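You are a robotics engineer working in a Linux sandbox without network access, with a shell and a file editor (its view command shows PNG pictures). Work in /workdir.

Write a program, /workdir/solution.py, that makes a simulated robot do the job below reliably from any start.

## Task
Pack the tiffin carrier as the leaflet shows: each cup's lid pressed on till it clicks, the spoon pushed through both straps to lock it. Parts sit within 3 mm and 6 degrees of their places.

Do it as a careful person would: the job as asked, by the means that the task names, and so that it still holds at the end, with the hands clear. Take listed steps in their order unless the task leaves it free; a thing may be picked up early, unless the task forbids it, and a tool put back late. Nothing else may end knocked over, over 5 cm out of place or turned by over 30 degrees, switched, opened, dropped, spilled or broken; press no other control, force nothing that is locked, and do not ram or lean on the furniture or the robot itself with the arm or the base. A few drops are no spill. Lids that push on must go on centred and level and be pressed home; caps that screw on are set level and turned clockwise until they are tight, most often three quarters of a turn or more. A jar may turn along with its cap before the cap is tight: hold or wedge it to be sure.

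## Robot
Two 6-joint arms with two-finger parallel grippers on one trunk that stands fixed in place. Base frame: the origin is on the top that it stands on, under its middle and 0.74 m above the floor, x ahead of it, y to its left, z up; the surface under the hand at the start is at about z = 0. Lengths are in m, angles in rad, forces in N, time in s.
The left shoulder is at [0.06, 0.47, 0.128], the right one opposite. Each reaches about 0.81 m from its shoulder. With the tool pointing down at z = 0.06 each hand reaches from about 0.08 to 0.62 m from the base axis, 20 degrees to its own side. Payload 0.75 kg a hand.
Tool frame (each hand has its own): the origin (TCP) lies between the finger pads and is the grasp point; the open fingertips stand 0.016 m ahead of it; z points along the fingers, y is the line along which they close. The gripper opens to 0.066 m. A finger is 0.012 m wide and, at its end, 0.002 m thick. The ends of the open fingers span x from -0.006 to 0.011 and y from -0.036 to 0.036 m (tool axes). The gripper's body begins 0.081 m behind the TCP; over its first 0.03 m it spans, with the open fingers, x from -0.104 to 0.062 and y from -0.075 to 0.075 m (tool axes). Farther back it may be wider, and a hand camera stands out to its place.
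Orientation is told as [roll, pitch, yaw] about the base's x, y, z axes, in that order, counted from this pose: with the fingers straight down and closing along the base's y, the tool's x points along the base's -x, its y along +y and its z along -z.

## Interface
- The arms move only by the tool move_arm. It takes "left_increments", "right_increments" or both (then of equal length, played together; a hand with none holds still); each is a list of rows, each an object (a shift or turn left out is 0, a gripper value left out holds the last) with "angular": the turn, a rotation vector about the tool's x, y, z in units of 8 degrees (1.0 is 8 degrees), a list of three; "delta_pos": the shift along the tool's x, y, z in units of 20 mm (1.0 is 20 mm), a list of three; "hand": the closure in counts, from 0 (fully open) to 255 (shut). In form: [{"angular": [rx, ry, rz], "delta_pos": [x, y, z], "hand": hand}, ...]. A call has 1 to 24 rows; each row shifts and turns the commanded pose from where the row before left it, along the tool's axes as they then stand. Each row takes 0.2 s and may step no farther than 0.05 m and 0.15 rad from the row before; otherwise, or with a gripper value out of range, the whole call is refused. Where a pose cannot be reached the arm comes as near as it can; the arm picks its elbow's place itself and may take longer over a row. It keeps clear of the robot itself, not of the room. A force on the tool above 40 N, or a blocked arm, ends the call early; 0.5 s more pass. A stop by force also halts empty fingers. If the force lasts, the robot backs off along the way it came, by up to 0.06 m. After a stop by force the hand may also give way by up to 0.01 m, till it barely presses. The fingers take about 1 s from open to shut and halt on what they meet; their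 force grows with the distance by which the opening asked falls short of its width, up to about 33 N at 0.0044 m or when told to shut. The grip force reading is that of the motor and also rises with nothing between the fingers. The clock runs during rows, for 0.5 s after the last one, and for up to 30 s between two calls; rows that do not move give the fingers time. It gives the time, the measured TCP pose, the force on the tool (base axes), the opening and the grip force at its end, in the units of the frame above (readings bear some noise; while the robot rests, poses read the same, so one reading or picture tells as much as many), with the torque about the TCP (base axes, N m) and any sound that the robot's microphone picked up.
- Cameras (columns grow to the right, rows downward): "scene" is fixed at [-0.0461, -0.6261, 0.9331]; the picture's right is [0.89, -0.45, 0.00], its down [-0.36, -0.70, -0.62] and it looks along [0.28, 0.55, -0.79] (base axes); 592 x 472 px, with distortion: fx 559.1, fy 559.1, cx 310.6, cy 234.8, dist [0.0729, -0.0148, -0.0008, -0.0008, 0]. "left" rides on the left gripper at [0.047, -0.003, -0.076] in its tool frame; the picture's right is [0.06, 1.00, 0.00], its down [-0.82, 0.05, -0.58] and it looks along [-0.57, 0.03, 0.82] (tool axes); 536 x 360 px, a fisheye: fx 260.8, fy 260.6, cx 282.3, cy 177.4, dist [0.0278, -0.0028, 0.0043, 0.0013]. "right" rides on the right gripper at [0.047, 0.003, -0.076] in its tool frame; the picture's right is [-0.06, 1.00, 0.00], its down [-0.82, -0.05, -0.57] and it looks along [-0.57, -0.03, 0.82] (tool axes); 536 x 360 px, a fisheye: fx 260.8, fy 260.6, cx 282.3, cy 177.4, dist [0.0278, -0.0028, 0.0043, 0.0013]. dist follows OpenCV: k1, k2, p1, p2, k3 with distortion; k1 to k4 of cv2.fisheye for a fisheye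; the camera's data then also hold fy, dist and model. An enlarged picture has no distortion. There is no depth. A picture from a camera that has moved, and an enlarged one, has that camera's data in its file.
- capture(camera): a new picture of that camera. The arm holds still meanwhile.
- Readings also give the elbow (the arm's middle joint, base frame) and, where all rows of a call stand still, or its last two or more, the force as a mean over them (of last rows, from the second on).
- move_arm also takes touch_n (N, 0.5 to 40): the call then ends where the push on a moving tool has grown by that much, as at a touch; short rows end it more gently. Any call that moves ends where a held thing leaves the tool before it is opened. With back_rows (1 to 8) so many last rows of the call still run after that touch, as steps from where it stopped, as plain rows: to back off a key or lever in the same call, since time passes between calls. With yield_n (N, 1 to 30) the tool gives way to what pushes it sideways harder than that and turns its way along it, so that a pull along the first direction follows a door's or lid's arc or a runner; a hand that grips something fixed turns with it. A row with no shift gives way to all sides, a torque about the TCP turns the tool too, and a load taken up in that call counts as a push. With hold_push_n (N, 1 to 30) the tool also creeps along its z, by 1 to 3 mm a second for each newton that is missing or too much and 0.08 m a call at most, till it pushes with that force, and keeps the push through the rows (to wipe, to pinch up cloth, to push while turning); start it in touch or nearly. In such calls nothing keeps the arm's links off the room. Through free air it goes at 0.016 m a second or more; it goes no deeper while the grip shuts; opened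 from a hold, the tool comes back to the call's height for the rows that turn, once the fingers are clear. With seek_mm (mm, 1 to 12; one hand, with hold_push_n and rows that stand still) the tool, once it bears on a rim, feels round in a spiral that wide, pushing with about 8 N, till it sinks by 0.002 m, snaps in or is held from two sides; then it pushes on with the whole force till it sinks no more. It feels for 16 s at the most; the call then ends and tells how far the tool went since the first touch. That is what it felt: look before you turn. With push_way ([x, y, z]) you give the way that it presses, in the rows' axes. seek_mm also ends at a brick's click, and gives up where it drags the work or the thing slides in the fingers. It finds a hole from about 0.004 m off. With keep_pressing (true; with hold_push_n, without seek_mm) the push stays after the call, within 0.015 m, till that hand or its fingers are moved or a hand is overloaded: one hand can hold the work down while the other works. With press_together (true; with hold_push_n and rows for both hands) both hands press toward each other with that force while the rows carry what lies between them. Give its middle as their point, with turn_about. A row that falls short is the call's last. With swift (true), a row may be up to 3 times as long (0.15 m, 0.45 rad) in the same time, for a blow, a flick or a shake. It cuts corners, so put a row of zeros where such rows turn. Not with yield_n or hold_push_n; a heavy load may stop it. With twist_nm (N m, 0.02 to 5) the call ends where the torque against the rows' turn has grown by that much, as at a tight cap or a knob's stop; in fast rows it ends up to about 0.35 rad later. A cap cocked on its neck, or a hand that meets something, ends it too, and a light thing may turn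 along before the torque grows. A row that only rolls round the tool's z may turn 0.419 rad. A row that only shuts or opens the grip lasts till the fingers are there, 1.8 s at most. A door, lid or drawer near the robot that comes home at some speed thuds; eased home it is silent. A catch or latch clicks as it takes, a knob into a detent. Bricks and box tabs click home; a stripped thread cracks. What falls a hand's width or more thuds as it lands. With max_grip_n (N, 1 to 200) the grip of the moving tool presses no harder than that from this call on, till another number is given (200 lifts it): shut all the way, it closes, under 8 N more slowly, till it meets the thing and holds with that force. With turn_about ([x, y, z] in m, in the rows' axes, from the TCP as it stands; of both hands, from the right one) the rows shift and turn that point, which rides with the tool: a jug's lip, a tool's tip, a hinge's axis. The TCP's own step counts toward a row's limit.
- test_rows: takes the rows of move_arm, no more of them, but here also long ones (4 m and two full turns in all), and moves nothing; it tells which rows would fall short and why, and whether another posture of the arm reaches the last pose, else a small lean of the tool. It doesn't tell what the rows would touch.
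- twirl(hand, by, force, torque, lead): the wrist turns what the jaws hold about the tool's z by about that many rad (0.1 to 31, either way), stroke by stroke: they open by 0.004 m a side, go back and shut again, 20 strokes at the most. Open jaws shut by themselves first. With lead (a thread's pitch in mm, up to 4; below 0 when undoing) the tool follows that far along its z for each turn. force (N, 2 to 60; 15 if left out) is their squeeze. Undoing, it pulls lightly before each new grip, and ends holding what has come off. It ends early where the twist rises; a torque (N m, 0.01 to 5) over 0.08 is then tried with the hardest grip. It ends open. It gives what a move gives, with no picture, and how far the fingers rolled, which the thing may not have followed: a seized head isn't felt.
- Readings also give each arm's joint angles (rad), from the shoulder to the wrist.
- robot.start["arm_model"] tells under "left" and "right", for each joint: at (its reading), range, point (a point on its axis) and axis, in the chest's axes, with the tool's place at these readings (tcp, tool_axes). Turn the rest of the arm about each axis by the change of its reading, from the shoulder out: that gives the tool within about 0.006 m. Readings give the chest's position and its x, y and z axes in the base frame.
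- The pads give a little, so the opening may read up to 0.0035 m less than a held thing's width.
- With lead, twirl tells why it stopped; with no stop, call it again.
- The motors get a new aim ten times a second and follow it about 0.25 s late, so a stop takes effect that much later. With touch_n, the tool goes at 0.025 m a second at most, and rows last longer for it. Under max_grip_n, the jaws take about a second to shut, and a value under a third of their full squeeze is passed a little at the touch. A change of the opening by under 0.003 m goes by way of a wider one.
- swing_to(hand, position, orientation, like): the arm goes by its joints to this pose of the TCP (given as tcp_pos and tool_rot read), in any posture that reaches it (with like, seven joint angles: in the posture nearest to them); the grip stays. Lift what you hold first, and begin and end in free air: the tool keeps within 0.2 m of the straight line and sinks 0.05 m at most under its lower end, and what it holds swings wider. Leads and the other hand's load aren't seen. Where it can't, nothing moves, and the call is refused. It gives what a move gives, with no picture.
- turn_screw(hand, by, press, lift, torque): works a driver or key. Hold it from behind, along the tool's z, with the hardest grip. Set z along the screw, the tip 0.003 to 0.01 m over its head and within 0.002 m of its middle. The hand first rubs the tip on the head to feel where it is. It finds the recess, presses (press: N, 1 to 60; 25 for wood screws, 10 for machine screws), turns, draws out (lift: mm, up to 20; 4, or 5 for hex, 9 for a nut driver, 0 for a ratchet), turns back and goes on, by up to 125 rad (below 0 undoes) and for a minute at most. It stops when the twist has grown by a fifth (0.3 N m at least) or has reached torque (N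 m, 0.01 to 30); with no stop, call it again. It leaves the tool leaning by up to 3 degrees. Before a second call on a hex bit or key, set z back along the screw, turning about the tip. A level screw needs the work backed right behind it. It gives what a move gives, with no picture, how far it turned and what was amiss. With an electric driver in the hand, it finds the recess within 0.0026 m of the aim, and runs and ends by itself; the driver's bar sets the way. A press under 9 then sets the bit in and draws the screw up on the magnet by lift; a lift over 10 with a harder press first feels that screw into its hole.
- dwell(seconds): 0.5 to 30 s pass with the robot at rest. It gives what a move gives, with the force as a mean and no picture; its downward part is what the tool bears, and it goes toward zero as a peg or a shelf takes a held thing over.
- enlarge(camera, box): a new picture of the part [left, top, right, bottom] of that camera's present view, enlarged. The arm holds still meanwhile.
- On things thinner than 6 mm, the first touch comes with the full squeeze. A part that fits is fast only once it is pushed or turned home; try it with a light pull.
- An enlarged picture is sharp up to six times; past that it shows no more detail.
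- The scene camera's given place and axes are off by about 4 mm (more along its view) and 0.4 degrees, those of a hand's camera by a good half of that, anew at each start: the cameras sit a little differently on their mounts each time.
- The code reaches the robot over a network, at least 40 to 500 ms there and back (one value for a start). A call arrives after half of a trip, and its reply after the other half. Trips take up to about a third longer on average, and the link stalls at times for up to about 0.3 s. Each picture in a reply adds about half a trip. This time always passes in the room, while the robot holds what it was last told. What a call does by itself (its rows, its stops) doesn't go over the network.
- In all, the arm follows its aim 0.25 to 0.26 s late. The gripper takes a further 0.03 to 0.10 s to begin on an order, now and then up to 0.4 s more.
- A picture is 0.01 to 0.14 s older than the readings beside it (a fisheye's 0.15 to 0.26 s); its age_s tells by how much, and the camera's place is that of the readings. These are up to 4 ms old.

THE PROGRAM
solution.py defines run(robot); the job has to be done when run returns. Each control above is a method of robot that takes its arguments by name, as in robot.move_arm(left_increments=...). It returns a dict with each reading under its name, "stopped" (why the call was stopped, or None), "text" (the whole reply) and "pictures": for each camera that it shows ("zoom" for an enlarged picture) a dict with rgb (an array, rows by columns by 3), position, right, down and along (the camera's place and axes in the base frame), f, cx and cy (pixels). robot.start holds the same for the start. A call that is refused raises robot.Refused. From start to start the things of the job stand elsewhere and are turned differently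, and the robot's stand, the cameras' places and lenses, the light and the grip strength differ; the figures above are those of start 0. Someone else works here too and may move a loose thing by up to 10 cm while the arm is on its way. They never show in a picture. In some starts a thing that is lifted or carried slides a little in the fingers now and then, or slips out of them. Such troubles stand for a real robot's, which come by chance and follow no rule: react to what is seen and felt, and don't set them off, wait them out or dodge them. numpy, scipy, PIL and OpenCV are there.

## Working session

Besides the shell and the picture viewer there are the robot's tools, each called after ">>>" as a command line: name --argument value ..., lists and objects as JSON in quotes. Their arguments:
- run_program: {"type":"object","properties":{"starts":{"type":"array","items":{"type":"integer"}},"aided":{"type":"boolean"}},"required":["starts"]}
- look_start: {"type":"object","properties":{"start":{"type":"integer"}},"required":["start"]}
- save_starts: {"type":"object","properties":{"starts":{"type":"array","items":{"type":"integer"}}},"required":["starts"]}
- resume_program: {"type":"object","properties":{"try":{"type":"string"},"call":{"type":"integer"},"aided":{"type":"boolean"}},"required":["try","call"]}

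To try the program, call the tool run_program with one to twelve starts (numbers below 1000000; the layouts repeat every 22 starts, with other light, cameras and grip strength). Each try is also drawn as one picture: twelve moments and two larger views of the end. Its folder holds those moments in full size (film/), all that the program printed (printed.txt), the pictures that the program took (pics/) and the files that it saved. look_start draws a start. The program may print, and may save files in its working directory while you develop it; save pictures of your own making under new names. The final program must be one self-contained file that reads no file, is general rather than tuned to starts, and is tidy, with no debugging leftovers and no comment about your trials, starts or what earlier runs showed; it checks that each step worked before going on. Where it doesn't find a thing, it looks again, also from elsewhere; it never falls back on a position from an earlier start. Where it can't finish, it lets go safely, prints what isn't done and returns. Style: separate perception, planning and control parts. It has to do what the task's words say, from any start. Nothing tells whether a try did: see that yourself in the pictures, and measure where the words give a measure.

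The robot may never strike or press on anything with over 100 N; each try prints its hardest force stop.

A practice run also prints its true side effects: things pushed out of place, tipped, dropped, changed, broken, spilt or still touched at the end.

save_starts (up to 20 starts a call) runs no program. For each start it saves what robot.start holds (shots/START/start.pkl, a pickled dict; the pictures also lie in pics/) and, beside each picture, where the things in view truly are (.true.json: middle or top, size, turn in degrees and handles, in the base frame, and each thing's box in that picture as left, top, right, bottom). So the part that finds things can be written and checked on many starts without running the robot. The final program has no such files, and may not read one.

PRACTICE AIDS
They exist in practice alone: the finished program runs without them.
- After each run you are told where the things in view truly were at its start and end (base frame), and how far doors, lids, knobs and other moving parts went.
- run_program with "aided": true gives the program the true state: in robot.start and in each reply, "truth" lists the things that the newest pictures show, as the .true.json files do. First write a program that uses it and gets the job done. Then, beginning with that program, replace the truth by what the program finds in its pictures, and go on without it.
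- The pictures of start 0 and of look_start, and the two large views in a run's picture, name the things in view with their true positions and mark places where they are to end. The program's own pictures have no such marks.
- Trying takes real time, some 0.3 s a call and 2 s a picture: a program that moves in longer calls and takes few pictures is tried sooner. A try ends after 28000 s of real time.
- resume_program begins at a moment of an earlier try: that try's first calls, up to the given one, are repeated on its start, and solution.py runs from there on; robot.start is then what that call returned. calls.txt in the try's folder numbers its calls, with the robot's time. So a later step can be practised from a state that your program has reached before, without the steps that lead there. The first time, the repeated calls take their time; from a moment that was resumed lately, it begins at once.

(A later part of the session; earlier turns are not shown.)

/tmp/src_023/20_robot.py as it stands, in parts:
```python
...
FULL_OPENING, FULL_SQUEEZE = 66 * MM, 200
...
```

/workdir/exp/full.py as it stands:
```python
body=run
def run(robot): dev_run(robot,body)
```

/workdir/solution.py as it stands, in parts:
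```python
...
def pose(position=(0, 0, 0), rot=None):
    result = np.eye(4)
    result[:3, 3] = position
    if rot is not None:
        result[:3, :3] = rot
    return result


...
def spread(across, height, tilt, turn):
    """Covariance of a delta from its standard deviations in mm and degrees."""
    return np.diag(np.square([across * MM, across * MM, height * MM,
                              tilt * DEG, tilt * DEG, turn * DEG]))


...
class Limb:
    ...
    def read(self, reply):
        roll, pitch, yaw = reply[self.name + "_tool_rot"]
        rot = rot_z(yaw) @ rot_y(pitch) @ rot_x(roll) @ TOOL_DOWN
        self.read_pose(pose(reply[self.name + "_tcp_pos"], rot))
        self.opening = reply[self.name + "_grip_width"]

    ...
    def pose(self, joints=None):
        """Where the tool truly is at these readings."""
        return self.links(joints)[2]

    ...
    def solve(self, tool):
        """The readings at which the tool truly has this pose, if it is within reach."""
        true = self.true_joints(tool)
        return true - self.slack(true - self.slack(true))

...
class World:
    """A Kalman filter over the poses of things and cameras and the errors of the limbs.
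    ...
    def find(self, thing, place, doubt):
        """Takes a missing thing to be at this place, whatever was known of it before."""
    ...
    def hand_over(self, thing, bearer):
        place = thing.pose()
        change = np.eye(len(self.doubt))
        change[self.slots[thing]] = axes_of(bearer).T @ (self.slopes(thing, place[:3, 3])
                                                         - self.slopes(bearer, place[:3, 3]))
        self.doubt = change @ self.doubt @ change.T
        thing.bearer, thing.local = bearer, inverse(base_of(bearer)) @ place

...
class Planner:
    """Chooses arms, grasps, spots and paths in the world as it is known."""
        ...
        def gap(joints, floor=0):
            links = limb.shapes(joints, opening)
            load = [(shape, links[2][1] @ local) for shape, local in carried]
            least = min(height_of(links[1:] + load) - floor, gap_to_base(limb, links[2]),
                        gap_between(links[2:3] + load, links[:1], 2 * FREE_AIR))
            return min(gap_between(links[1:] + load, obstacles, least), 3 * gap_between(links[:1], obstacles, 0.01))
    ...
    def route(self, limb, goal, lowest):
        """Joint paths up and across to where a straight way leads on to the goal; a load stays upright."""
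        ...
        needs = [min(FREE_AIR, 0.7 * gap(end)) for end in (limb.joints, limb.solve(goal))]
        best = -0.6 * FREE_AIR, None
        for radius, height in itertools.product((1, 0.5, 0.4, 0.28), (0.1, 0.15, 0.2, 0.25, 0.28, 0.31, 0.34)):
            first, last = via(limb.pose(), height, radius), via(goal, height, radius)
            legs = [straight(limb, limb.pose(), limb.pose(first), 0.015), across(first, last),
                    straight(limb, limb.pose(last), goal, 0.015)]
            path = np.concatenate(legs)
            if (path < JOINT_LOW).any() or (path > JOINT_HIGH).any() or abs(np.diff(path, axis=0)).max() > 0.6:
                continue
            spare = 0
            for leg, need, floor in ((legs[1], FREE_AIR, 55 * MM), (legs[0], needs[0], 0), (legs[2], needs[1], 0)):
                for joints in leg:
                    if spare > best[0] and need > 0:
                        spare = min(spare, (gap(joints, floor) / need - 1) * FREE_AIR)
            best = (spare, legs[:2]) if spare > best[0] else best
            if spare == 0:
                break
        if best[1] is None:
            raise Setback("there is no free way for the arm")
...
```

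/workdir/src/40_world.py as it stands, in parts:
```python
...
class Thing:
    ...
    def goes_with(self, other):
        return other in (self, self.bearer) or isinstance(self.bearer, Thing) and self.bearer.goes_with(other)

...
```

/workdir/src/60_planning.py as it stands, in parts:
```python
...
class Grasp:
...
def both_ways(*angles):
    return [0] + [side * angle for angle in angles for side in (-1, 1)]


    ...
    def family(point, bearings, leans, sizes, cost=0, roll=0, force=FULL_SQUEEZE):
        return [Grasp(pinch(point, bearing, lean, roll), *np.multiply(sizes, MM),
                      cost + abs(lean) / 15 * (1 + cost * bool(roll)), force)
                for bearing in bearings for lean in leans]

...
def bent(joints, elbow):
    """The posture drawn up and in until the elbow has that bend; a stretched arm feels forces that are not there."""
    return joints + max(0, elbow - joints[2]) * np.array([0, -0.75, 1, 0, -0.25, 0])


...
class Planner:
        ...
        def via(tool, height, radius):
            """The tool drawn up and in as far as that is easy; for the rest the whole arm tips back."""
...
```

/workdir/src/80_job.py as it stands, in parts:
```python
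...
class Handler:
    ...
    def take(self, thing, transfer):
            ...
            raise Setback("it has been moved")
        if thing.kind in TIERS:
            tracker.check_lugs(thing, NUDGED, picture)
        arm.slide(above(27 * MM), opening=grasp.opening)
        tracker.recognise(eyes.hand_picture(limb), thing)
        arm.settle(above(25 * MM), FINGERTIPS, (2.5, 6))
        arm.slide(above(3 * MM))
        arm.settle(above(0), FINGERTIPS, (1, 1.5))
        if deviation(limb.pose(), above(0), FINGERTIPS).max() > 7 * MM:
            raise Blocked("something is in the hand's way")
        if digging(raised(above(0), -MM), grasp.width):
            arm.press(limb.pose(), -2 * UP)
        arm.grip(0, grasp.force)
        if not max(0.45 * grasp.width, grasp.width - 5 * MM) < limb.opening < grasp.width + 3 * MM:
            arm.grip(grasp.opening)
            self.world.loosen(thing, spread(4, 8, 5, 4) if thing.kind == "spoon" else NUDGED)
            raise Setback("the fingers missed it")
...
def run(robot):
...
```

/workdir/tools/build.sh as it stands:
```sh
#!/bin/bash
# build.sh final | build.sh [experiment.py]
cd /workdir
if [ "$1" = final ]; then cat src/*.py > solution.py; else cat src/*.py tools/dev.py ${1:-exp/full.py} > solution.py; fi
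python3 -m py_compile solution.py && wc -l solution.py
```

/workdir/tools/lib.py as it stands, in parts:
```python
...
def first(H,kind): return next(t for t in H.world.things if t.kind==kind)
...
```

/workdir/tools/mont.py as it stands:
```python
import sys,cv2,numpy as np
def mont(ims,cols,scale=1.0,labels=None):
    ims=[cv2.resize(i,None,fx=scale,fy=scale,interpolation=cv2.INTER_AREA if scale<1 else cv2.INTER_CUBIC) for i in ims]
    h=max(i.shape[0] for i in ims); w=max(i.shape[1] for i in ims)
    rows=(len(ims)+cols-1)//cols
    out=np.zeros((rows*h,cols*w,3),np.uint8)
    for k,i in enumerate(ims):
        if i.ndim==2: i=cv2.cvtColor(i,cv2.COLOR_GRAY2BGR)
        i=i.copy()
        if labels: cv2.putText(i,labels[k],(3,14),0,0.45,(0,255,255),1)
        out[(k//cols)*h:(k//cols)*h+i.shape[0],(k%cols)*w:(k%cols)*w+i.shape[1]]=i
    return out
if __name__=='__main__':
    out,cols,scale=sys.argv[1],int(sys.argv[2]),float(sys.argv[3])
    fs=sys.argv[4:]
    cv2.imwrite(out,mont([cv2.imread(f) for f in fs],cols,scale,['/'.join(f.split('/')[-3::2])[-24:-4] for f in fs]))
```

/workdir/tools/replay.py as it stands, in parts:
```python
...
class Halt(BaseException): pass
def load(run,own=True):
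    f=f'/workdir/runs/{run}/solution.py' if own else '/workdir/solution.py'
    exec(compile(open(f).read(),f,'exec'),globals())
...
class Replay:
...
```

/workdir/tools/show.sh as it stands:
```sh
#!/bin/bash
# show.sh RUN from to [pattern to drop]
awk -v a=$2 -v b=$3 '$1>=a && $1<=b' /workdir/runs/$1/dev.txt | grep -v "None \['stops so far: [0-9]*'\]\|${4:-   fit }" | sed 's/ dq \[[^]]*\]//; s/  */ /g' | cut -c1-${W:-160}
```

```bash
cd /workdir; for n in 0 1 2 3 26 5 6 7 8 9 10 11 12 13 14 15 16 17 18 19 20 21; do grep 'plan spoon\|stroke' /tmp/fake$n.txt | cut -c24- | sed 's/ cpu.*//' | tr -s ' ' | tr '\n' '|' | sed "s/^/$n /"; echo; done; grep -n 'plan\|SETBACK' /tmp/fake17.txt | tail -24 | cut -c1-150; W=200 bash tools/show.sh 024_start111 362 370 'fit'
```

```text
0  at [ 505. -151.] by right cost 5.4/0.0 w 13 lean -0 RELAY [300. -0.]| at [300. -0.] by left cost 1.6/0.0 w 13 lean 1|
1  at [ 499. -255.] by right cost 5.5/0.0 w 13 lean 0 RELAY [220. -40.]| at [220. -40.] by left cost 1.5/0.0 w 13 lean 1|
2  at [ 513. -150.] by right cost 5.4/0.0 w 13 lean 0 RELAY [300. -0.]| at [300. -0.] by left cost 1.6/0.0 w 13 lean 1|
3  at [550. 74.] by right cost 11.3/4.5 w 32 lean -38 RELAY [180. 40.]| at [180. 40.] by left cost 1.8/0.0 w 13 lean 1|
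26  at [504. -52.] by right cost 6.5/1.0 w 13 lean -15 RELAY [260. -0.]| at [260. -0.] by left cost 1.6/0.0 w 13 lean 1|
5  at [ 475. -219.] by right cost 5.4/0.0 w 13 lean 0 RELAY [220. -0.]| at [220. -0.] by left cost 1.5/0.0 w 13 lean 1|
6  at [ 516. -156.] by right cost 5.8/0.0 w 13 lean 0 RELAY [220. -40.]| at [220. -40.] by left cost 1.9/0.0 w 13 lean 1|
7  at [ 527. -133.] by right cost 5.8/0.0 w 13 lean 0 RELAY [260. -0.]| at [260. -0.] by left cost 1.6/0.0 w 13 lean 1|
8 2.2 -40.7] [ 521.5 -193.9] yaw 107| at [507. -0.] by right cost 12.7/1.0 w 13 lean -15 RELAY [180. -40.]| at [180. -40.] by left cost 6.1/4.5 w 32 lean -37 RELAY [ 517. -112.]| at [140. 0.] by left cost 1.5/0.0 w 13 lean 1|
9  at [514. -67.] by right cost 6.6/1.0 w 13 lean -15 RELAY [260. -0.]| at [260. -0.] by left cost 1.6/0.0 w 13 lean 1|
10  at [ 510. -172.] by right cost 5.4/0.0 w 13 lean -0 RELAY [260. -0.]| at [260. -0.] by left cost 1.5/0.0 w 13 lean 1|
11 5.2 27.8] [ 596.7 -171.1] yaw 127| at [511. 3.] by right cost 17.8/3.9 w 32 lean -28 RELAY [220. 200.]| at [220. 200.] by left cost 7.5/4.5 w 32 lean -37 RELAY [565. -96.]| at [180. 80.] by left cost 1.5/0.0 w 13 lean 1|
12  at [520. 20.] by right cost 10.8/3.9 w 32 lean -28 RELAY [300. -0.]| at [300. -0.] by left cost 1.7/0.0 w 13 lean 1|
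13  at [ 505. -158.] by right cost 5.4/0.0 w 13 lean 0 RELAY [300. -0.]| at [300. -0.] by left cost 1.6/0.0 w 13 lean 1|
14  NONE|
15  at [518. -78.] by right cost 6.8/1.0 w 13 lean -15 RELAY [260. -0.]| at [260. -0.] by left cost 1.6/0.0 w 13 lean 1|
16  at [495. -18.] by right cost 6.6/1.0 w 13 lean -15 RELAY [260. -0.]| at [260. -0.] by left cost 1.6/0.0 w 13 lean 1|

18  at [ 520. -189.] by right cost 5.7/0.0 w 13 lean 0 RELAY [220. -0.]| at [220. 0.] by left cost 1.6/0.0 w 13 lean 1|
19  NONE|
20  at [ 495. -178.] by right cost 5.5/0.0 w 13 lean 0 RELAY [220. -0.]| at [220. -0.] by left cost 1.6/0.0 w 13 lean 1|
21  at [505. 54.] by right cost 10.3/3.9 w 32 lean -28 RELAY [300. -0.]| at [300. -0.] by left cost 1.7/0.0 w 13 lean 1|
18: 36    79 == plan rice tier at [159. 138.] by left cost 2.1/0.8 w 3 lean -12 cpu 0
51: 62   141 == plan empty tier at [440. 249.] by left cost 2.0/0.8 w 3 lean 12 cpu 0
85: 88   200 == plan pickle cup at [437. -59.] by right cost 7.3/0.0 w 3 lean -0 RELAY [100.  40.] cpu 3
108:111   258 == plan pickle cup at [100.  40.] by left cost 3.6/0.8 w 3 lean -12 cpu 1
133:134   310 == plan pickle cup at [138. -81.] by left cost 3.1/1.6 w 3 lean -24 cpu 0
159:155   356 == plan pickle cup at [ 121. -216.] by right cost 6.3/0.0 w 3 lean -0 RELAY [ 100. -120.] cpu 2
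182:177   408 == plan pickle cup at [ 100. -120.] by left cost 3.3/1.6 w 3 lean -24 cpu 1
208:202   467 == plan lid at [ 324. -106.] by left cost 3.7/1.0 w 12 lean -15 cpu 1
234:225   518 == plan lid at [ 403. -206.] by right cost 5.3/0.0 w 12 lean 0 RELAY [140. -40.] cpu 2
257:247   570 == plan lid at [140. -40.] by left cost 2.2/1.0 w 12 lean -15 cpu 0
282:272   627 == plan lid at [ 275. -211.] by right cost 5.9/0.0 w 12 lean 0 RELAY [140. -40.] cpu 3
305:294   679 == plan lid at [140. -40.] by left cost 2.9/1.0 w 12 lean -15 cpu 0
314:308   712 ** SETBACK there is no free way for the arm
317:310   713 ** SETBACK there is no free way for the arm
320:312   714 ** SETBACK there is no free way for the arm
335:322   734 == plan lid at [100.  -0.] by left cost 3.1/1.0 w 12 lean -15 cpu 1
344:332   751 ** SETBACK there is no free way for the arm
347:334   752 ** SETBACK there is no free way for the arm
350:336   753 ** SETBACK there is no free way for the arm
365:346   772 == plan lid at [100.  -0.] by left cost 3.1/1.0 w 12 lean -15 cpu 1
374:356   788 ** SETBACK there is no free way for the arm
377:358   789 ** SETBACK there is no free way for the arm
380:360   791 ** SETBACK there is no free way for the arm
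395:370   809 == plan lid at [100.  -0.] by left cost 3.1/1.0 w 12 lean -15 cpu 1
362 494 see pickle cup True n 210 q r88/r89 sur 0 [-0. 0. -0.] [0. 0. 0.] err [16.2 8.2 0.7] tilt 0.4/1
362 494 see frame True n 377 270 q r81/r80/s74/s75 sur 1 0 [ 0. 0.1 -0. ] [-0. 0. -0.] err [15.3 9.3 -0.3] yaw -1.0 tilt 0.0/0
362 494 see empty tier True n 222 q r78/r82 sur 1 [0. 0.1 0. ] [-0. 0. 0.] err [16.1 6.6 0.6] yaw -0.8 tilt 0.2/0
362 494 AT pickle cup True [ 0.7 2. 39.1] [ 0. -0.2 -0. ] 
364 499 mv r [275 57 142] miss [-0.7 0.6 19.6] F [-2.8, -8.9, -2.5]
366 499 see pickle cup True n 210 q r88/r89 sur 0 [-0. 0. -0.] [0. 0. 0.] err [16.2 8.2 1.3] tilt 1.9/2
366 499 see frame True n 379 q r68/r80 sur 8 [0.1 0.4 0. ] [-0. -0. -0.2] err [15.4 8.7 -0.3] yaw -1.2 tilt 0.0/0
366 499 see empty tier True n 223 q r76/r79 sur 4 [-0. 0.2 0. ] [-0. -0. -0.] err [16.2 7.2 0.6] yaw -1.0 tilt 0.2/0
366 499 AT pickle cup True [ 1.3 1.9 39.6] [-0.6 -1.6 0. ] 
367 502 mv r [275 57 141] miss [-0.6 0.3 2.1] F [0.1, 0.4, 3.4]
367 502 ** SETBACK it does not go in
368 504 mv r [275 56 162] miss [ -0.4 -1. -10.6] F [1.5, 5.6, -1.0]
369 505 grip 0.0 -> 52.7 30.1
370 507 mv r [275 56 175] miss [ 0. -0.3 -7. ] F [-2.8, -5.5, -5.7]
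```

```bash
cd /workdir; sed -n 305,316p /tmp/fake17.txt | cut -c1-170; cat tools/fake.py; for r in 023_start99 025_start135 025_start146 023_start102 022_start* ; do grep -h -m1 'plan spoon' runs/$r/dev.txt; done; grep -h 'plan spoon' runs/02[0-5]_start{58,63,80,85,107,124,129}/dev.txt 2>/dev/null
```

```text
294   679 == plan lid at [140. -40.] by left cost 2.9/1.0 w 12 lean -15 cpu 0
298   693   mv r [  60 -880  310] miss [ 0. -0.  0.] dq [ 0.  0. -0. -0.  0. -0.] F [0.3, 0.8, 0.4]
301   700   mv l [145 -23 100] miss [ 0. -0. -0.] dq [ 0.  0. -0.  0.  0. -0.] F [0.2, 0.6, -0.5]
302   701   grip 66.0 -> 66.0 0.0
303   704   mv l [140 -40  54] miss [ 0. -0. -0.] dq [ 0.  0. -0.  0.  0. -0.] F [0.2, 0.6, -0.5]
304   706   mv l [140 -40  30] miss [ 0. -0.  0.] dq [ 0.  0. -0.  0.  0. -0.] F [0.2, 0.6, -0.5]
305   708   mv l [140 -40  27] miss [ 0. -0. -0.] dq [ 0.  0. -0.  0.  0. -0.] F [0.2, 0.6, -0.5]
306   709   grip 0.0 -> 12.4 0.0
307   712   mv l [140 -40  77] miss [ 0. -0. -0.] dq [ 0.  0. -0.  0.  0. -0.] F [0.2, 0.6, -0.5]
308   712 ** SETBACK there is no free way for the arm
308   712 NOWAY left [140.  -40.1  77.4] [-1.37, 0.46, 1.45, -0.14, 1.0, 0.52] [401.  102.6 161.3] [-0.92, 0.62, 0.9, 0.24, 1.74, -2.01]
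309   713   grip 0.0 -> 12.4 0.0
# a kinematic stand-in for the robot: tests the planning and catches plain bugs before a real try
import sys,pickle,json,numpy as np
exec(compile(open(__import__('os').environ.get('SOL','/workdir/solution.py')).read(),'solution.py','exec'))
from scipy.spatial.transform import Rotation as Rot
from multiprocessing import Pool
class Fake:
    class Refused(Exception): pass
    def __init__(s,n):
        s.d=pickle.load(open(f'/tmp/world{n}.pkl','rb')); s.start=s.d['start']; s.start.pop('truth',0)
        s.truth=pickle.load(open(f'/tmp/sv{n}.pkl','rb'))['truth']
        s.T={h:Limb(h,s.start).pose() for h in HANDS}; s.w={h:0.066 for h in HANDS}; s.t=0
    def rep(s):
        r=dict(s.start,pictures={},stopped=None,text='time',time=s.t)
        for h in HANDS:
            r[h+'_tcp_pos']=s.T[h][:3,3].tolist(); r[h+'_tool_rot']=Rot.from_matrix(s.T[h][:3,:3]@TOOL_DOWN).as_euler('xyz').tolist(); r[h+'_grip_width']=s.w[h]
            q=Limb(h,r).joints; r[h+'_joint angles']=[q[0],q[1],0,*q[2:]]
        return r
    def swing_to(s,**k): s.T[k['hand']]=pose(k['position'],Rot.from_euler('xyz',k['orientation']).as_matrix()@TOOL_DOWN); return s.rep()
    def move_arm(s,**k):
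        json.dumps(k); s.t+=1
        for h in HANDS:
            rows=k.get(h+'_increments',[]); assert len(rows)<=24
            for r in rows:
                d=np.array(r.get('delta_pos',[0,0,0]))*.02; a=np.array(r.get('angular',[0,0,0]))*8*DEG; assert norm(d)<=.05 and norm(a)<=.15
                s.T[h]=s.T[h]@pose(d,rot_of(a)); s.t+=.2
                if 'hand' in r: s.w[h]=.066*(1-r['hand']/255) or G['H'].grasp.width
        return s.rep()
G={}
Arm.command=lambda s,j,w,push=None: j
_press=Arm.press
def press(s,*a): _press(s,*a); s.clicked=True
Arm.press=press
Eyes.hand_picture=Eyes.scene_picture=Eyes.calibrate=Eyes.overview=lambda *a,**k: None
Eyes.measure=lambda *a,**k: True
class Search:
    def __init__(s,*a): pass
    def __getattr__(s,n): return lambda *a: []
def stock(s,picture):
    w=s.world
    for m in list(w.missing) if w.things and 'end' in G else []:
        if m in w.things: w.find(m,G['end'],spread(1,.1,.05,1))
    if w.things: return
    for k,T in G['R'].d['things']:
        if k=='spoon': T[2,3]=.0162
        w.find(next(m for m in w.missing if m.kind==k),T,spread(1,.1,.05,1))
    for m in list(w.missing):
        for t in G['R'].truth:
            T=pose(t['centre'][:2]+[0],rot_z(t['yaw']*DEG))
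            if KIND.get(t['name'],t['name'])==m.kind and m in w.missing and all(distance(x,T)>.04 for x in w.things): w.find(m,T,spread(1,.1,.05,1)); say('added',m.kind,T[:2,3]*1e3)
    say('== frame',(s.frame.pose()[:2,3]*1e3).round(),round(yaw_of(s.frame.pose())/DEG))
Tracker.take_stock=stock; Tracker.check_lugs=Tracker.cup_hangs=Tracker.take_bearings=lambda *a: None
_hi=Handler.__init__
def hi(s,r): _hi(s,r); G['H']=s
Handler.__init__=hi
_route=Planner.route
def route(s,limb,goal,lowest):
    try: return _route(s,limb,goal,lowest)
    except Setback:
        w=s.world; k=sum('NOWAY' in l for l in DEV.lines); say('NOWAY',limb.name,limb.pose()[:3,3]*1e3,limb.joints.round(2).tolist(),goal[:3,3]*1e3,limb.solve(goal).round(2).tolist())
        if k in (0,3): pickle.dump(dict(start=G['R'].start,things=[(t.kind,t.pose(),t.goes_with(limb)) for t in w.things],joints={h:(l.joints,l.opening) for h,l in w.limbs.items()},limb=limb.name,goal=goal,lowest=lowest,ground=w.ground.points),open(f'/tmp/noway{G["n"]}_{k}.pkl','wb'))
        raise
Planner.route=route
_st=Planner.stroke
def st(s,*a): r=_st(s,*a); G['end']=r.track[-1]; return r
Planner.stroke=st
def one(n):
    G['n']=n
    DEV.lines=[]; DEV.log=[]; G['R']=Fake(n); run(G['R'])
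    open(f'/tmp/fake{n}.txt','w').write('\n'.join(DEV.lines)+'\n')
    return n
if __name__=='__main__':
    Pool(2).map(one,[int(a) for a in sys.argv[1:]] or [0,1,2,3,26]+list(range(5,22)),1)
386   460 == plan spoon at [498.   8.] by right cost 15.3/9.4 w 13 lean -53 RELAY [ 635. -138.] cpu 5
796  1001 == plan spoon at [545.  69.] by right cost 9.5/3.3 w 13 lean -50 RELAY [260.  -0.] cpu 2
881  1233 == plan spoon at [570. -62.] by right cost 26.3/16.0 w 13 lean -1 RELAY [220.  -0.] cpu 2
843  1345 == plan spoon at [571. -59.] by right cost 26.0/16.0 w 13 lean -0 RELAY [180.  40.] cpu 3
 21    48 == plan spoon at [507.   4.] by right cost 8.3/3.3 w 13 lean -50 RELAY [ 687. -197.] cpu 2
 21    46 == plan spoon at [508.  -0.] by right cost 10.8/1.0 w 13 lean -15 RELAY [140. -40.] cpu 8
771   970 == plan spoon at [561. -63.] by right cost 23.0/11.6 w 13 lean -0 RELAY [220.  -0.] cpu 3
784   999 == plan spoon at [561. -63.] by right cost 23.2/13.7 w 13 lean -0 RELAY [220.  -0.] cpu 2
818  1043 == plan spoon at [222.  -2.] by left cost 1.3/0.0 w 13 lean 1 cpu 0
794  1015 == plan spoon at [575. -54.] by right cost 25.1/16.0 w 13 lean -0 RELAY [220.  -0.] cpu 2
831  1075 == plan spoon at [218.  -3.] by left cost 1.2/0.0 w 13 lean 1 cpu 0
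943  1255 == plan spoon at [ 618. -108.] by right cost 29.5/16.0 w 13 lean -0 RELAY [180. -40.] cpu 2
979  1317 == plan spoon at [179. -41.] by left cost 1.2/0.0 w 13 lean 1 cpu 0
```

```bash
cd /workdir; export OMP_NUM_THREADS=1 OPENBLAS_NUM_THREADS=1; cat > /tmp/e.py <<'EOF'
import sys; sys.path.insert(0,'tools'); from sub import sub
sub('60','''        options = family((62, 0, -8), [-90], [0, -15], (13, 32, 28))
        for roll in both_ways(7, 12, 15, 18):
            for bearing, leans, cost in (-90, back, 2), (-90, forth, 9), (90, steep, 9):
                options += family((96, 0, -9.5), [bearing], leans, (31.5, 48, 44), cost + (roll / 5) ** 2, roll,
                                  10 if roll else FULL_SQUEEZE)
''','''        options = []
        for roll in both_ways(7, 12, 15, 17, 18.5, 20):
            slant, force = (roll / 5) ** 2, 10 if roll else FULL_SQUEEZE
            for bearing, leans, cost in (-90, back, slant), (-90, forth, slant + 8), (90, steep, slant + 8):
                options += family((62, 0, -8), [bearing], leans[abs(leans) < 20], (13, 32, 28), cost, roll, force)
                options += family((96, 0, -9.5), [bearing], leans, (31.5, 48, 44), cost + 2, roll, force)
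''')
EOF
python3 /tmp/e.py; bash tools/build.sh; ls exp | tr '\n' ' '; grep -l noway exp/* tools/*
```

```text
2379 solution.py
an1.py an2.py an3.py an4.py an5.py base.py cam.py e1.py e2.py errm.py errm2.py f1.py f2.py f3.py f4.py f5.py f6.py f7.py f8.py f9.py fing.py full.py geo.pkl geo.py geo1.py geo2.py geo3.py kin.py obs.pkl p1.py p2.py p3.py p4.py p5.py p6.py p7.py p8.py pnp.pkl pnp.py q1.py q2.py q3.py q4.py q5.py q6.py q7.py r1.py r10.py r11.py r12.py r13.py r14.py r15.py r16.py r17.py r18.py r19.py r2.py r20.py r21.py r22.py r3.py r4.py r5.py r6.py r7.py r8.py r9.py rice.py s1.py s2.py s3.py short.py sv.py w1.py w2.py y1.py tools/fake.py
```

```bash
cd /workdir; export OMP_NUM_THREADS=1 OPENBLAS_NUM_THREADS=1; cat > exp/n1.py <<'EOF'
# why a route fails: python3 exp/n1.py /tmp/noway17_0.pkl
import sys,pickle
src=open('/workdir/solution.py').read()
src=src.replace("""> 0.6:
                continue
            spare = 0""","""> 0.6:
                print(radius,height,'limit/jump',first.round(2).tolist(),last.round(2).tolist(),abs(np.diff(path, axis=0)).max(0).round(2).tolist())
                continue
            print(radius,height,[round(1e3*min(gap(j) for j in leg)) for leg in legs],[int(np.argmin([gap(j) for j in leg])) for leg in legs],[len(l) for l in legs],np.round(needs,3).tolist(),limb.pose(first)[:3,3]*1e3,limb.pose(last)[:3,3]*1e3)
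            spare = 0""")
exec(src)
d=pickle.load(open(sys.argv[1],'rb')); w=World(d['start'])
for h,(j,o) in d['joints'].items(): w.limbs[h].joints=j; w.limbs[h].opening=o
L=w.limbs[d['limb']]
for k,T,held in d['things']:
    t=next(m for m in w.missing if m.kind==k); w.find(t,T,spread(1,1,1,1))
    if held: w.hand_over(t,L)
w.ground=ConvexHull(d['ground']); P=Planner(w)
print(L.joints.round(2).tolist(), L.solve(d['goal']).round(2).tolist())
try: P.route(L,d['goal'],d['lowest']); print('ok')
except Setback as e: print(e)
EOF
python3 exp/n1.py /tmp/noway17_0.pkl | cut -c1-190
```

```text
[-1.37, 0.46, 1.45, -0.14, 1.0, 0.52] [-0.92, 0.62, 0.9, 0.24, 1.74, -2.01]
1 0.1 [30, 0, 13] [0, 39, 0] [2, 63, 1] [0.02, 0.009] [140.  -40.1 100. ] [401.  102.6 161.3]
1 0.15 [30, 0, 13] [0, 39, 0] [5, 62, 1] [0.02, 0.009] [140.  -40.1 150. ] [401.  102.6 161.3]
1 0.2 [30, 0, 3] [0, 60, 0] [9, 61, 4] [0.02, 0.009] [140.  -40.1 200. ] [389.4 118.4 212.2]
1 0.25 [30, 15, 0] [0, 53, 1] [12, 60, 7] [0.02, 0.009] [140.  -40.1 250. ] [379.7 131.9 248.9]
1 0.28 [30, 30, 0] [0, 0, 3] [14, 60, 9] [0.02, 0.009] [136.8 -24.6 286.3] [376.9 135.2 276.2]
1 0.31 [30, 30, 0] [0, 0, 5] [16, 60, 11] [0.02, 0.009] [134.2 -12.4 309.3] [371.9 141.4 303.4]
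1 0.34 [30, 30, 0] [0, 0, 7] [18, 59, 13] [0.02, 0.009] [131.8  -0.7 337.3] [361.9 155.1 329.6]
0.5 0.1 [30, 0, 13] [0, 39, 0] [2, 63, 1] [0.02, 0.009] [137.4 -24.  100. ] [400.1 103.6 161.3]
0.5 0.15 [30, 0, 13] [0, 39, 0] [5, 62, 1] [0.02, 0.009] [137.4 -24.  150. ] [400.1 103.6 161.3]
0.5 0.2 [30, 0, 3] [0, 60, 0] [9, 61, 4] [0.02, 0.009] [137.4 -24.  200. ] [389.7 117.7 210.8]
0.5 0.25 [30, 15, 0] [0, 53, 1] [12, 60, 7] [0.02, 0.009] [137.4 -24.  250. ] [379.9 131.5 248.9]
0.5 0.28 [30, 30, 0] [0, 0, 3] [14, 60, 9] [0.02, 0.009] [137.4 -24.  280. ] [376.9 135.  276.1]
0.5 0.31 [30, 30, 0] [0, 0, 5] [17, 59, 11] [0.02, 0.009] [131.8   2.8 319.6] [372.  141.3 303.4]
0.5 0.34 [30, 30, 0] [0, 0, 7] [18, 59, 13] [0.02, 0.009] [129.2  14.2 338.6] [362.  154.9 329.6]
0.4 0.1 [27, 17, 0] [0, 62, 1] [8, 63, 7] [0.02, 0.009] [121.9  74.8 100. ] [332.  176.8 161.3]
0.4 0.15 [30, 17, 0] [0, 61, 1] [10, 62, 7] [0.02, 0.009] [121.9  74.8 150. ] [332.  176.8 161.3]
0.4 0.2 [30, 19, 0] [0, 60, 2] [12, 61, 8] [0.02, 0.009] [121.9  74.8 200. ] [332.  176.8 200. ]
0.4 0.25 [30, 29, 0] [0, 59, 2] [14, 60, 9] [0.02, 0.009] [121.9  74.8 250. ] [332.  176.8 250. ]
0.4 0.28 [30, 30, 0] [0, 0, 4] [16, 59, 11] [0.02, 0.009] [121.9  74.8 280. ] [332.  176.8 280. ]
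0.4 0.31 [30, 30, 0] [0, 0, 6] [18, 58, 12] [0.02, 0.009] [121.9  74.8 310. ] [332.  176.8 310. ]
0.4 0.34 [30, 30, 0] [0, 0, 8] [20, 57, 14] [0.02, 0.009] [121.9  74.8 340. ] [329.4 183.  336.8]
0.28 0.1 [25, 30, 0] [1, 0, 9] [16, 62, 15] [0.02, 0.009] [103.3 193.4 100. ] [250.4 264.8 161.3]
0.28 0.15 [28, 30, 0] [0, 0, 9] [17, 61, 15] [0.02, 0.009] [103.3 193.4 150. ] [250.4 264.8 161.3]
0.28 0.2 [30, 30, 0] [0, 0, 9] [18, 60, 15] [0.02, 0.009] [103.3 193.4 200. ] [250.4 264.8 200. ]
0.28 0.25 [30, 30, 0] [0, 0, 10] [20, 59, 16] [0.02, 0.009] [103.3 193.4 250. ] [250.4 264.8 250. ]
0.28 0.28 [30, 30, 0] [0, 0, 11] [21, 58, 17] [0.02, 0.009] [103.3 193.4 280. ] [250.4 264.8 280. ]
0.28 0.31 [30, 30, 0] [0, 0, 11] [23, 57, 18] [0.02, 0.009] [103.3 193.4 310. ] [250.4 264.8 310. ]
0.28 0.34 [30, 30, 0] [0, 0, 12] [24, 57, 19] [0.02, 0.009] [103.3 193.4 340. ] [250.4 264.8 340. ]
there is no free way for the arm
```

```bash
cd /workdir; export OMP_NUM_THREADS=1 OPENBLAS_NUM_THREADS=1; cat > /tmp/e.py <<'EOF'
import sys; sys.path.insert(0,'tools'); from sub import sub
sub('60','''        def via(tool, height, radius):''','''        def via(tool, elbow, radius, height):''')
sub('60','''            joints = bent(joints, 0.85)
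''','''            joints = bent(joints, elbow)
''')
sub('60','''        for radius, height in itertools.product((1, 0.5, 0.4, 0.28), (0.1, 0.15, 0.2, 0.25, 0.28, 0.31, 0.34)):
            first, last = via(limb.pose(), height, radius), via(goal, height, radius)
''','''        for option in itertools.product((0.85, 0), (1, 0.5, 0.4, 0.28), (0.1, 0.15, 0.2, 0.25, 0.28, 0.31, 0.34)):
            first, last = via(limb.pose(), *option), via(goal, *option)
''')
EOF
python3 /tmp/e.py; bash tools/build.sh; sed -i 's/print(radius,height,/print(option,/' exp/n1.py
cat > exp/n2.py <<'EOF'
exec(open('/workdir/tools/replay.py').read())
import io,contextlib
name=sys.argv[1]; load(name); R=Replay(name)
_route=Planner.route
def route(s,limb,goal,lowest):
    try: return _route(s,limb,goal,lowest)
    except Setback:
        w=s.world
        pickle.dump(dict(start=R.start,things=[(t.kind,t.pose(),t.goes_with(limb)) for t in w.things],joints={h:(l.joints,l.opening) for h,l in w.limbs.items()},errors={h:l.errors for h,l in w.limbs.items()},limb=limb.name,goal=goal,lowest=lowest,ground=w.ground.points),open(f'/tmp/noway_{name}.pkl','wb'))
        raise Halt()
Planner.route=route
try: run(R)
except Halt: pass
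EOF
sed -i 's/^L=w.limbs/for h,e in d.get("errors",{}).items(): w.limbs[h].correct(e)\nL=w.limbs/' exp/n1.py
grep -B12 -m1 'no free way' runs/025_start133/dev.txt | cut -c1-170; grep -A3 'no free way' runs/025_start133/dev.txt | grep -v see | cut -c1-150| tail -4;  (time python3 exp/n2.py 025_start133) 2>&1 | grep real; python3 exp/n1.py /tmp/noway_025_start133.pkl | cut -c1-190 | head -32; python3 exp/n1.py /tmp/noway17_0.pkl | tail -2
```

```text
2379 solution.py
617   902   mv l [537  25  72] miss [-0.2 -1.1  6. ] dq [ -1.1  -3.1 -12.3  -0.5   9.5  -1.3] F [3.1, -3.4, 0.9]
618   902    see chutney cup True n 117 q l89/l93 sur 19 [-1.1 -2.4 -0. ] [0. 0. 0.] err [-3.1  0.5 -0.2] tilt 0.0/0
619   903   mv l [536  24  63] miss [ 0.1 -0.2 -0.4] dq [-0.4  3.5 -5.9  1.1  3.3  1. ] F [-14.7, 12.6, -5.5]
620   905   mv l [536  24  42] miss [-0.2 -0.6  0.4] dq [-0.2 -2.4  4.3 -3.3 -4.4  4.5] F [-17.6, 11.9, -4.1]
621   907   mv l [537  23  44] miss [ 0.7 -1.2  4.9] dq [ -0.1   0.3 -15.3  -1.2   9.   -2.5] F [-5.9, 4.5, -0.6]
622   908   mv l [537  23  39] miss [ 0.5 -0.8  0.3] dq [ 0.3 -0.5  1.6 -3.4 -6.1  3.2] F [-13.2, 10.0, -2.8]
623   909   mv l [537  23  42] miss [ 0.7 -1.3  3.4] dq [ -0.    2.2 -14.1  -2.4   6.7   0.7] F [15.9, -12.7, 2.4]
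624   911   mv l [537  24  44] miss [ 1.2 -0.2  5. ] dq [-0.4 -3.8 -8.3  5.3  4.7 -1.7] F [-18.6, 15.2, -3.7]
625   912   mv l [537  23  40] miss [ 0.5 -1.1  1.5] dq [ -0.5   6.1 -16.6  -0.3   8.9  -0.1] F [2.6, -2.5, 0.6]
626   913   grip 0.0 -> 3.2 33.1
628   916   mv l [538  23  62] miss [ 1.2 -0.4  1.8] dq [  0.4  10.9 -27.3   2.4  15.3  -0.7] F [3.4, -3.2, -0.9]
629   916    see chutney cup True n 87 q l98/l99 sur 2 [ 1.2 -0.9  1. ] [-0.6  0.7  0.3] err [-2.6  0.4  0.6] tilt 0.8/1
630   917 ** SETBACK there is no free way for the arm
634   925   grip 0.0 -> 3.2 33.2
636   926 ** SETBACK there is no free way for the arm
637   930   grip 0.0 -> 3.2 33.1
641   938   mv l [166  -6 279] miss [ 0.8  0.9 -0.7] dq [ 2.2 -2.8  6.5 -0.3 -2.7  2.1] F [-1.6, 3.8, -5.2]
real	1m23.379s
[-0.67, 1.02, 0.52, -0.3, 1.26, -2.43] [-1.05, 0.38, 1.09, 0.32, 1.44, 2.17]
(0.85, 1, 0.1) limit/jump [-0.67, 0.77, 0.85, -0.3, 1.18, -2.43] [-1.05, 0.38, 1.09, 0.32, 1.44, 2.17] [0.01, 0.1, 0.2, 0.02, 0.12, 0.06]
(0.85, 1, 0.15) limit/jump [-0.67, 0.7, 0.85, -0.3, 1.18, -2.43] [-1.05, 0.38, 1.09, 0.32, 1.44, 2.17] [0.01, 0.11, 0.22, 0.02, 0.12, 0.06]
(0.85, 1, 0.2) limit/jump [-0.67, 0.62, 0.85, -0.3, 1.18, -2.43] [-1.05, 0.38, 1.09, 0.32, 1.44, 2.17] [0.01, 0.13, 0.25, 0.02, 0.13, 0.06]
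(0.85, 1, 0.25) limit/jump [-0.67, 0.55, 0.85, -0.3, 1.18, -2.43] [-1.05, 0.39, 1.01, 0.31, 1.51, 2.19] [0.01, 0.12, 0.24, 0.02, 0.21, 0.06]
(0.85, 1, 0.28) limit/jump [-0.67, 0.5, 0.85, -0.3, 1.18, -2.43] [-1.05, 0.42, 0.85, 0.31, 1.63, 2.23] [0.01, 0.23, 0.46, 0.02, 0.36, 0.06]
(0.85, 1, 0.31) limit/jump [-0.67, 0.46, 0.85, -0.3, 1.18, -2.43] [-1.05, 0.33, 0.85, 0.32, 1.71, 2.29] [0.01, 0.34, 0.67, 0.03, 0.5, 0.08]
(0.85, 1, 0.34) limit/jump [-0.67, 0.41, 0.85, -0.3, 1.18, -2.43] [-1.05, 0.3, 0.85, 0.32, 1.7, 2.28] [0.01, 0.34, 0.67, 0.03, 0.54, 0.09]
(0.85, 0.5, 0.1) limit/jump [-0.63, 0.34, 1.6, -0.38, 0.88, -2.27] [-1.05, 0.33, 1.16, 0.32, 1.42, 2.16] [0.01, 0.08, 0.14, 0.02, 0.08, 0.06]
(0.85, 0.5, 0.15) limit/jump [-0.63, 0.29, 1.5, -0.34, 1.02, -2.32] [-1.05, 0.33, 1.16, 0.32, 1.42, 2.16] [0.01, 0.09, 0.19, 0.02, 0.1, 0.06]
(0.85, 0.5, 0.2) limit/jump [-0.63, 0.26, 1.37, -0.32, 1.17, -2.37] [-1.05, 0.33, 1.16, 0.32, 1.42, 2.16] [0.01, 0.07, 0.14, 0.02, 0.08, 0.06]
(0.85, 0.5, 0.25) limit/jump [-0.63, 0.26, 1.2, -0.3, 1.34, -2.42] [-1.05, 0.34, 1.09, 0.32, 1.49, 2.18] [0.01, 0.08, 0.17, 0.02, 0.09, 0.06]
(0.85, 0.5, 0.28) limit/jump [-0.63, 0.28, 1.07, -0.3, 1.44, -2.45] [-1.05, 0.36, 0.94, 0.32, 1.6, 2.22] [0.01, 0.1, 0.19, 0.02, 0.1, 0.06]
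(0.85, 0.5, 0.31) limit/jump [-0.63, 0.32, 0.92, -0.3, 1.56, -2.48] [-1.05, 0.35, 0.85, 0.32, 1.7, 2.27] [0.01, 0.1, 0.18, 0.03, 0.1, 0.06]
(0.85, 0.5, 0.34) limit/jump [-0.63, 0.28, 0.85, -0.3, 1.66, -2.52] [-1.05, 0.29, 0.85, 0.32, 1.73, 2.29] [0.01, 0.1, 0.18, 0.03, 0.1, 0.06]
(0.85, 0.4, 0.1) [0, 0, 12] [3, 34, 0] [18, 91, 8] [0.016, 0.009] [352.  196.7 100. ] [298.5 149.  230.4]
(0.85, 0.4, 0.15) [0, 0, 12] [3, 38, 0] [18, 91, 8] [0.016, 0.009] [352.  196.7 150. ] [298.5 149.  230.4]
(0.85, 0.4, 0.2) [0, 0, 12] [3, 59, 0] [20, 91, 8] [0.016, 0.009] [352.  196.7 200. ] [298.5 149.  230.4]
(0.85, 0.4, 0.25) [0, 8, 13] [4, 75, 7] [22, 93, 8] [0.016, 0.009] [352.  196.7 250. ] [298.5 149.  250. ]
(0.85, 0.4, 0.28) [0, 30, 13] [4, 0, 8] [23, 94, 9] [0.016, 0.009] [352.  196.7 280. ] [298.5 149.  280. ]
(0.85, 0.4, 0.31) limit/jump [-0.6, -0.06, 1.42, -0.31, 1.45, -2.42] [-1.09, 0.01, 1.34, 0.32, 1.57, 2.18] [0.01, 0.07, 0.1, 0.02, 0.03, 0.06]
(0.85, 0.4, 0.34) limit/jump [-0.6, -0.03, 1.28, -0.31, 1.55, -2.44] [-1.09, 0.04, 1.2, 0.32, 1.68, 2.22] [0.01, 0.07, 0.14, 0.03, 0.08, 0.07]
(0.85, 0.28, 0.1) [0, 11, 12] [3, 40, 9] [26, 87, 16] [0.016, 0.009] [264.3 278.7 100. ] [226.9 245.3 230.4]
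(0.85, 0.28, 0.15) [0, 28, 12] [3, 40, 9] [26, 88, 16] [0.016, 0.009] [264.3 278.7 150. ] [226.9 245.3 230.4]
(0.85, 0.28, 0.2) [0, 30, 12] [3, 0, 9] [27, 88, 16] [0.016, 0.009] [264.3 278.7 200. ] [226.9 245.3 230.4]
(0.85, 0.28, 0.25) [0, 30, 12] [3, 0, 9] [28, 89, 16] [0.016, 0.009] [264.4 278.7 250. ] [226.9 245.3 250. ]
(0.85, 0.28, 0.28) [0, 30, 13] [3, 0, 15] [29, 90, 16] [0.016, 0.009] [264.3 278.7 280. ] [226.9 245.3 280. ]
(0.85, 0.28, 0.31) [0, 30, 13] [3, 0, 16] [30, 91, 17] [0.016, 0.009] [264.3 278.7 310. ] [226.9 245.3 310. ]
(0.85, 0.28, 0.34) [0, 30, 13] [4, 0, 17] [32, 93, 18] [0.016, 0.009] [264.3 278.7 340. ] [226.9 245.3 340. ]
(0, 1, 0.1) limit/jump [-0.67, 0.96, 0.52, -0.3, 1.26, -2.43] [-1.05, 0.38, 1.09, 0.32, 1.44, 2.17] [0.01, 0.09, 0.18, 0.02, 0.1, 0.05]
(0, 1, 0.15) limit/jump [-0.67, 0.88, 0.52, -0.3, 1.26, -2.43] [-1.05, 0.38, 1.09, 0.32, 1.44, 2.17] [0.01, 0.12, 0.23, 0.02, 0.12, 0.06]
(0, 1, 0.2) limit/jump [-0.67, 0.81, 0.52, -0.3, 1.26, -2.43] [-1.05, 0.38, 1.09, 0.32, 1.44, 2.17] [0.01, 0.17, 0.34, 0.02, 0.25, 0.06]
(0, 0.28, 0.34) [30, 30, 0] [0, 0, 12] [24, 57, 19] [0.02, 0.009] [103.3 193.4 340. ] [250.4 264.8 340. ]
ok
```

```bash
cd /workdir; export OMP_NUM_THREADS=1 OPENBLAS_NUM_THREADS=1; sed -i 's/FINGERTIPS).max() > 7 \* MM/FINGERTIPS).max() > 9 * MM/' src/80_job.py; bash tools/build.sh; python3 tools/fake.py 14 17 19 8 > /tmp/fake.out; bash tools/fsum.sh 14 17 19 8; for n in 14 17 19 8; do grep 'plan spoon\|stroke' /tmp/fake$n.txt | cut -c24- | sed 's/ cpu.*//' | tr -s ' ' | tr '\n' '|' | sed "s/^/$n /"; echo; done
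```

```text
2379 solution.py
14  frame [381. 227.] 87 relays 2 t   1033 cpu 20 
17  frame [389.  77.] -86 relays 8 t   1484 cpu 47 
19  frame [367. 136.] 63 relays 4 t   1145 cpu 25 
8  frame [386. 268.] -53 relays 3 t   1090 cpu 48 
14  at [580. -56.] by right cost 29.8/16.0 w 13 lean -0 RELAY [220. -0.]| at [220. 0.] by left cost 1.7/0.0 w 13 lean 1|
17  at [ 490. -266.] by right cost 5.5/0.0 w 13 lean 0 RELAY [220. -0.]| at [220. -0.] by left cost 1.5/0.0 w 13 lean 1|
19  at [ 614. -114.] by right cost 29.2/16.0 w 13 lean -0 RELAY [220. 40.]| at [220. 40.] by left cost 1.9/0.0 w 13 lean 1|
8 2.2 -40.7] [ 521.5 -193.9] yaw 107| at [507. -0.] by right cost 12.7/1.0 w 13 lean -15 RELAY [180. -40.]| at [180. -40.] by left cost 6.1/4.5 w 32 lean -37 RELAY [ 517. -112.]| at [140. 0.] by left cost 1.5/0.0 w 13 lean 1|
```

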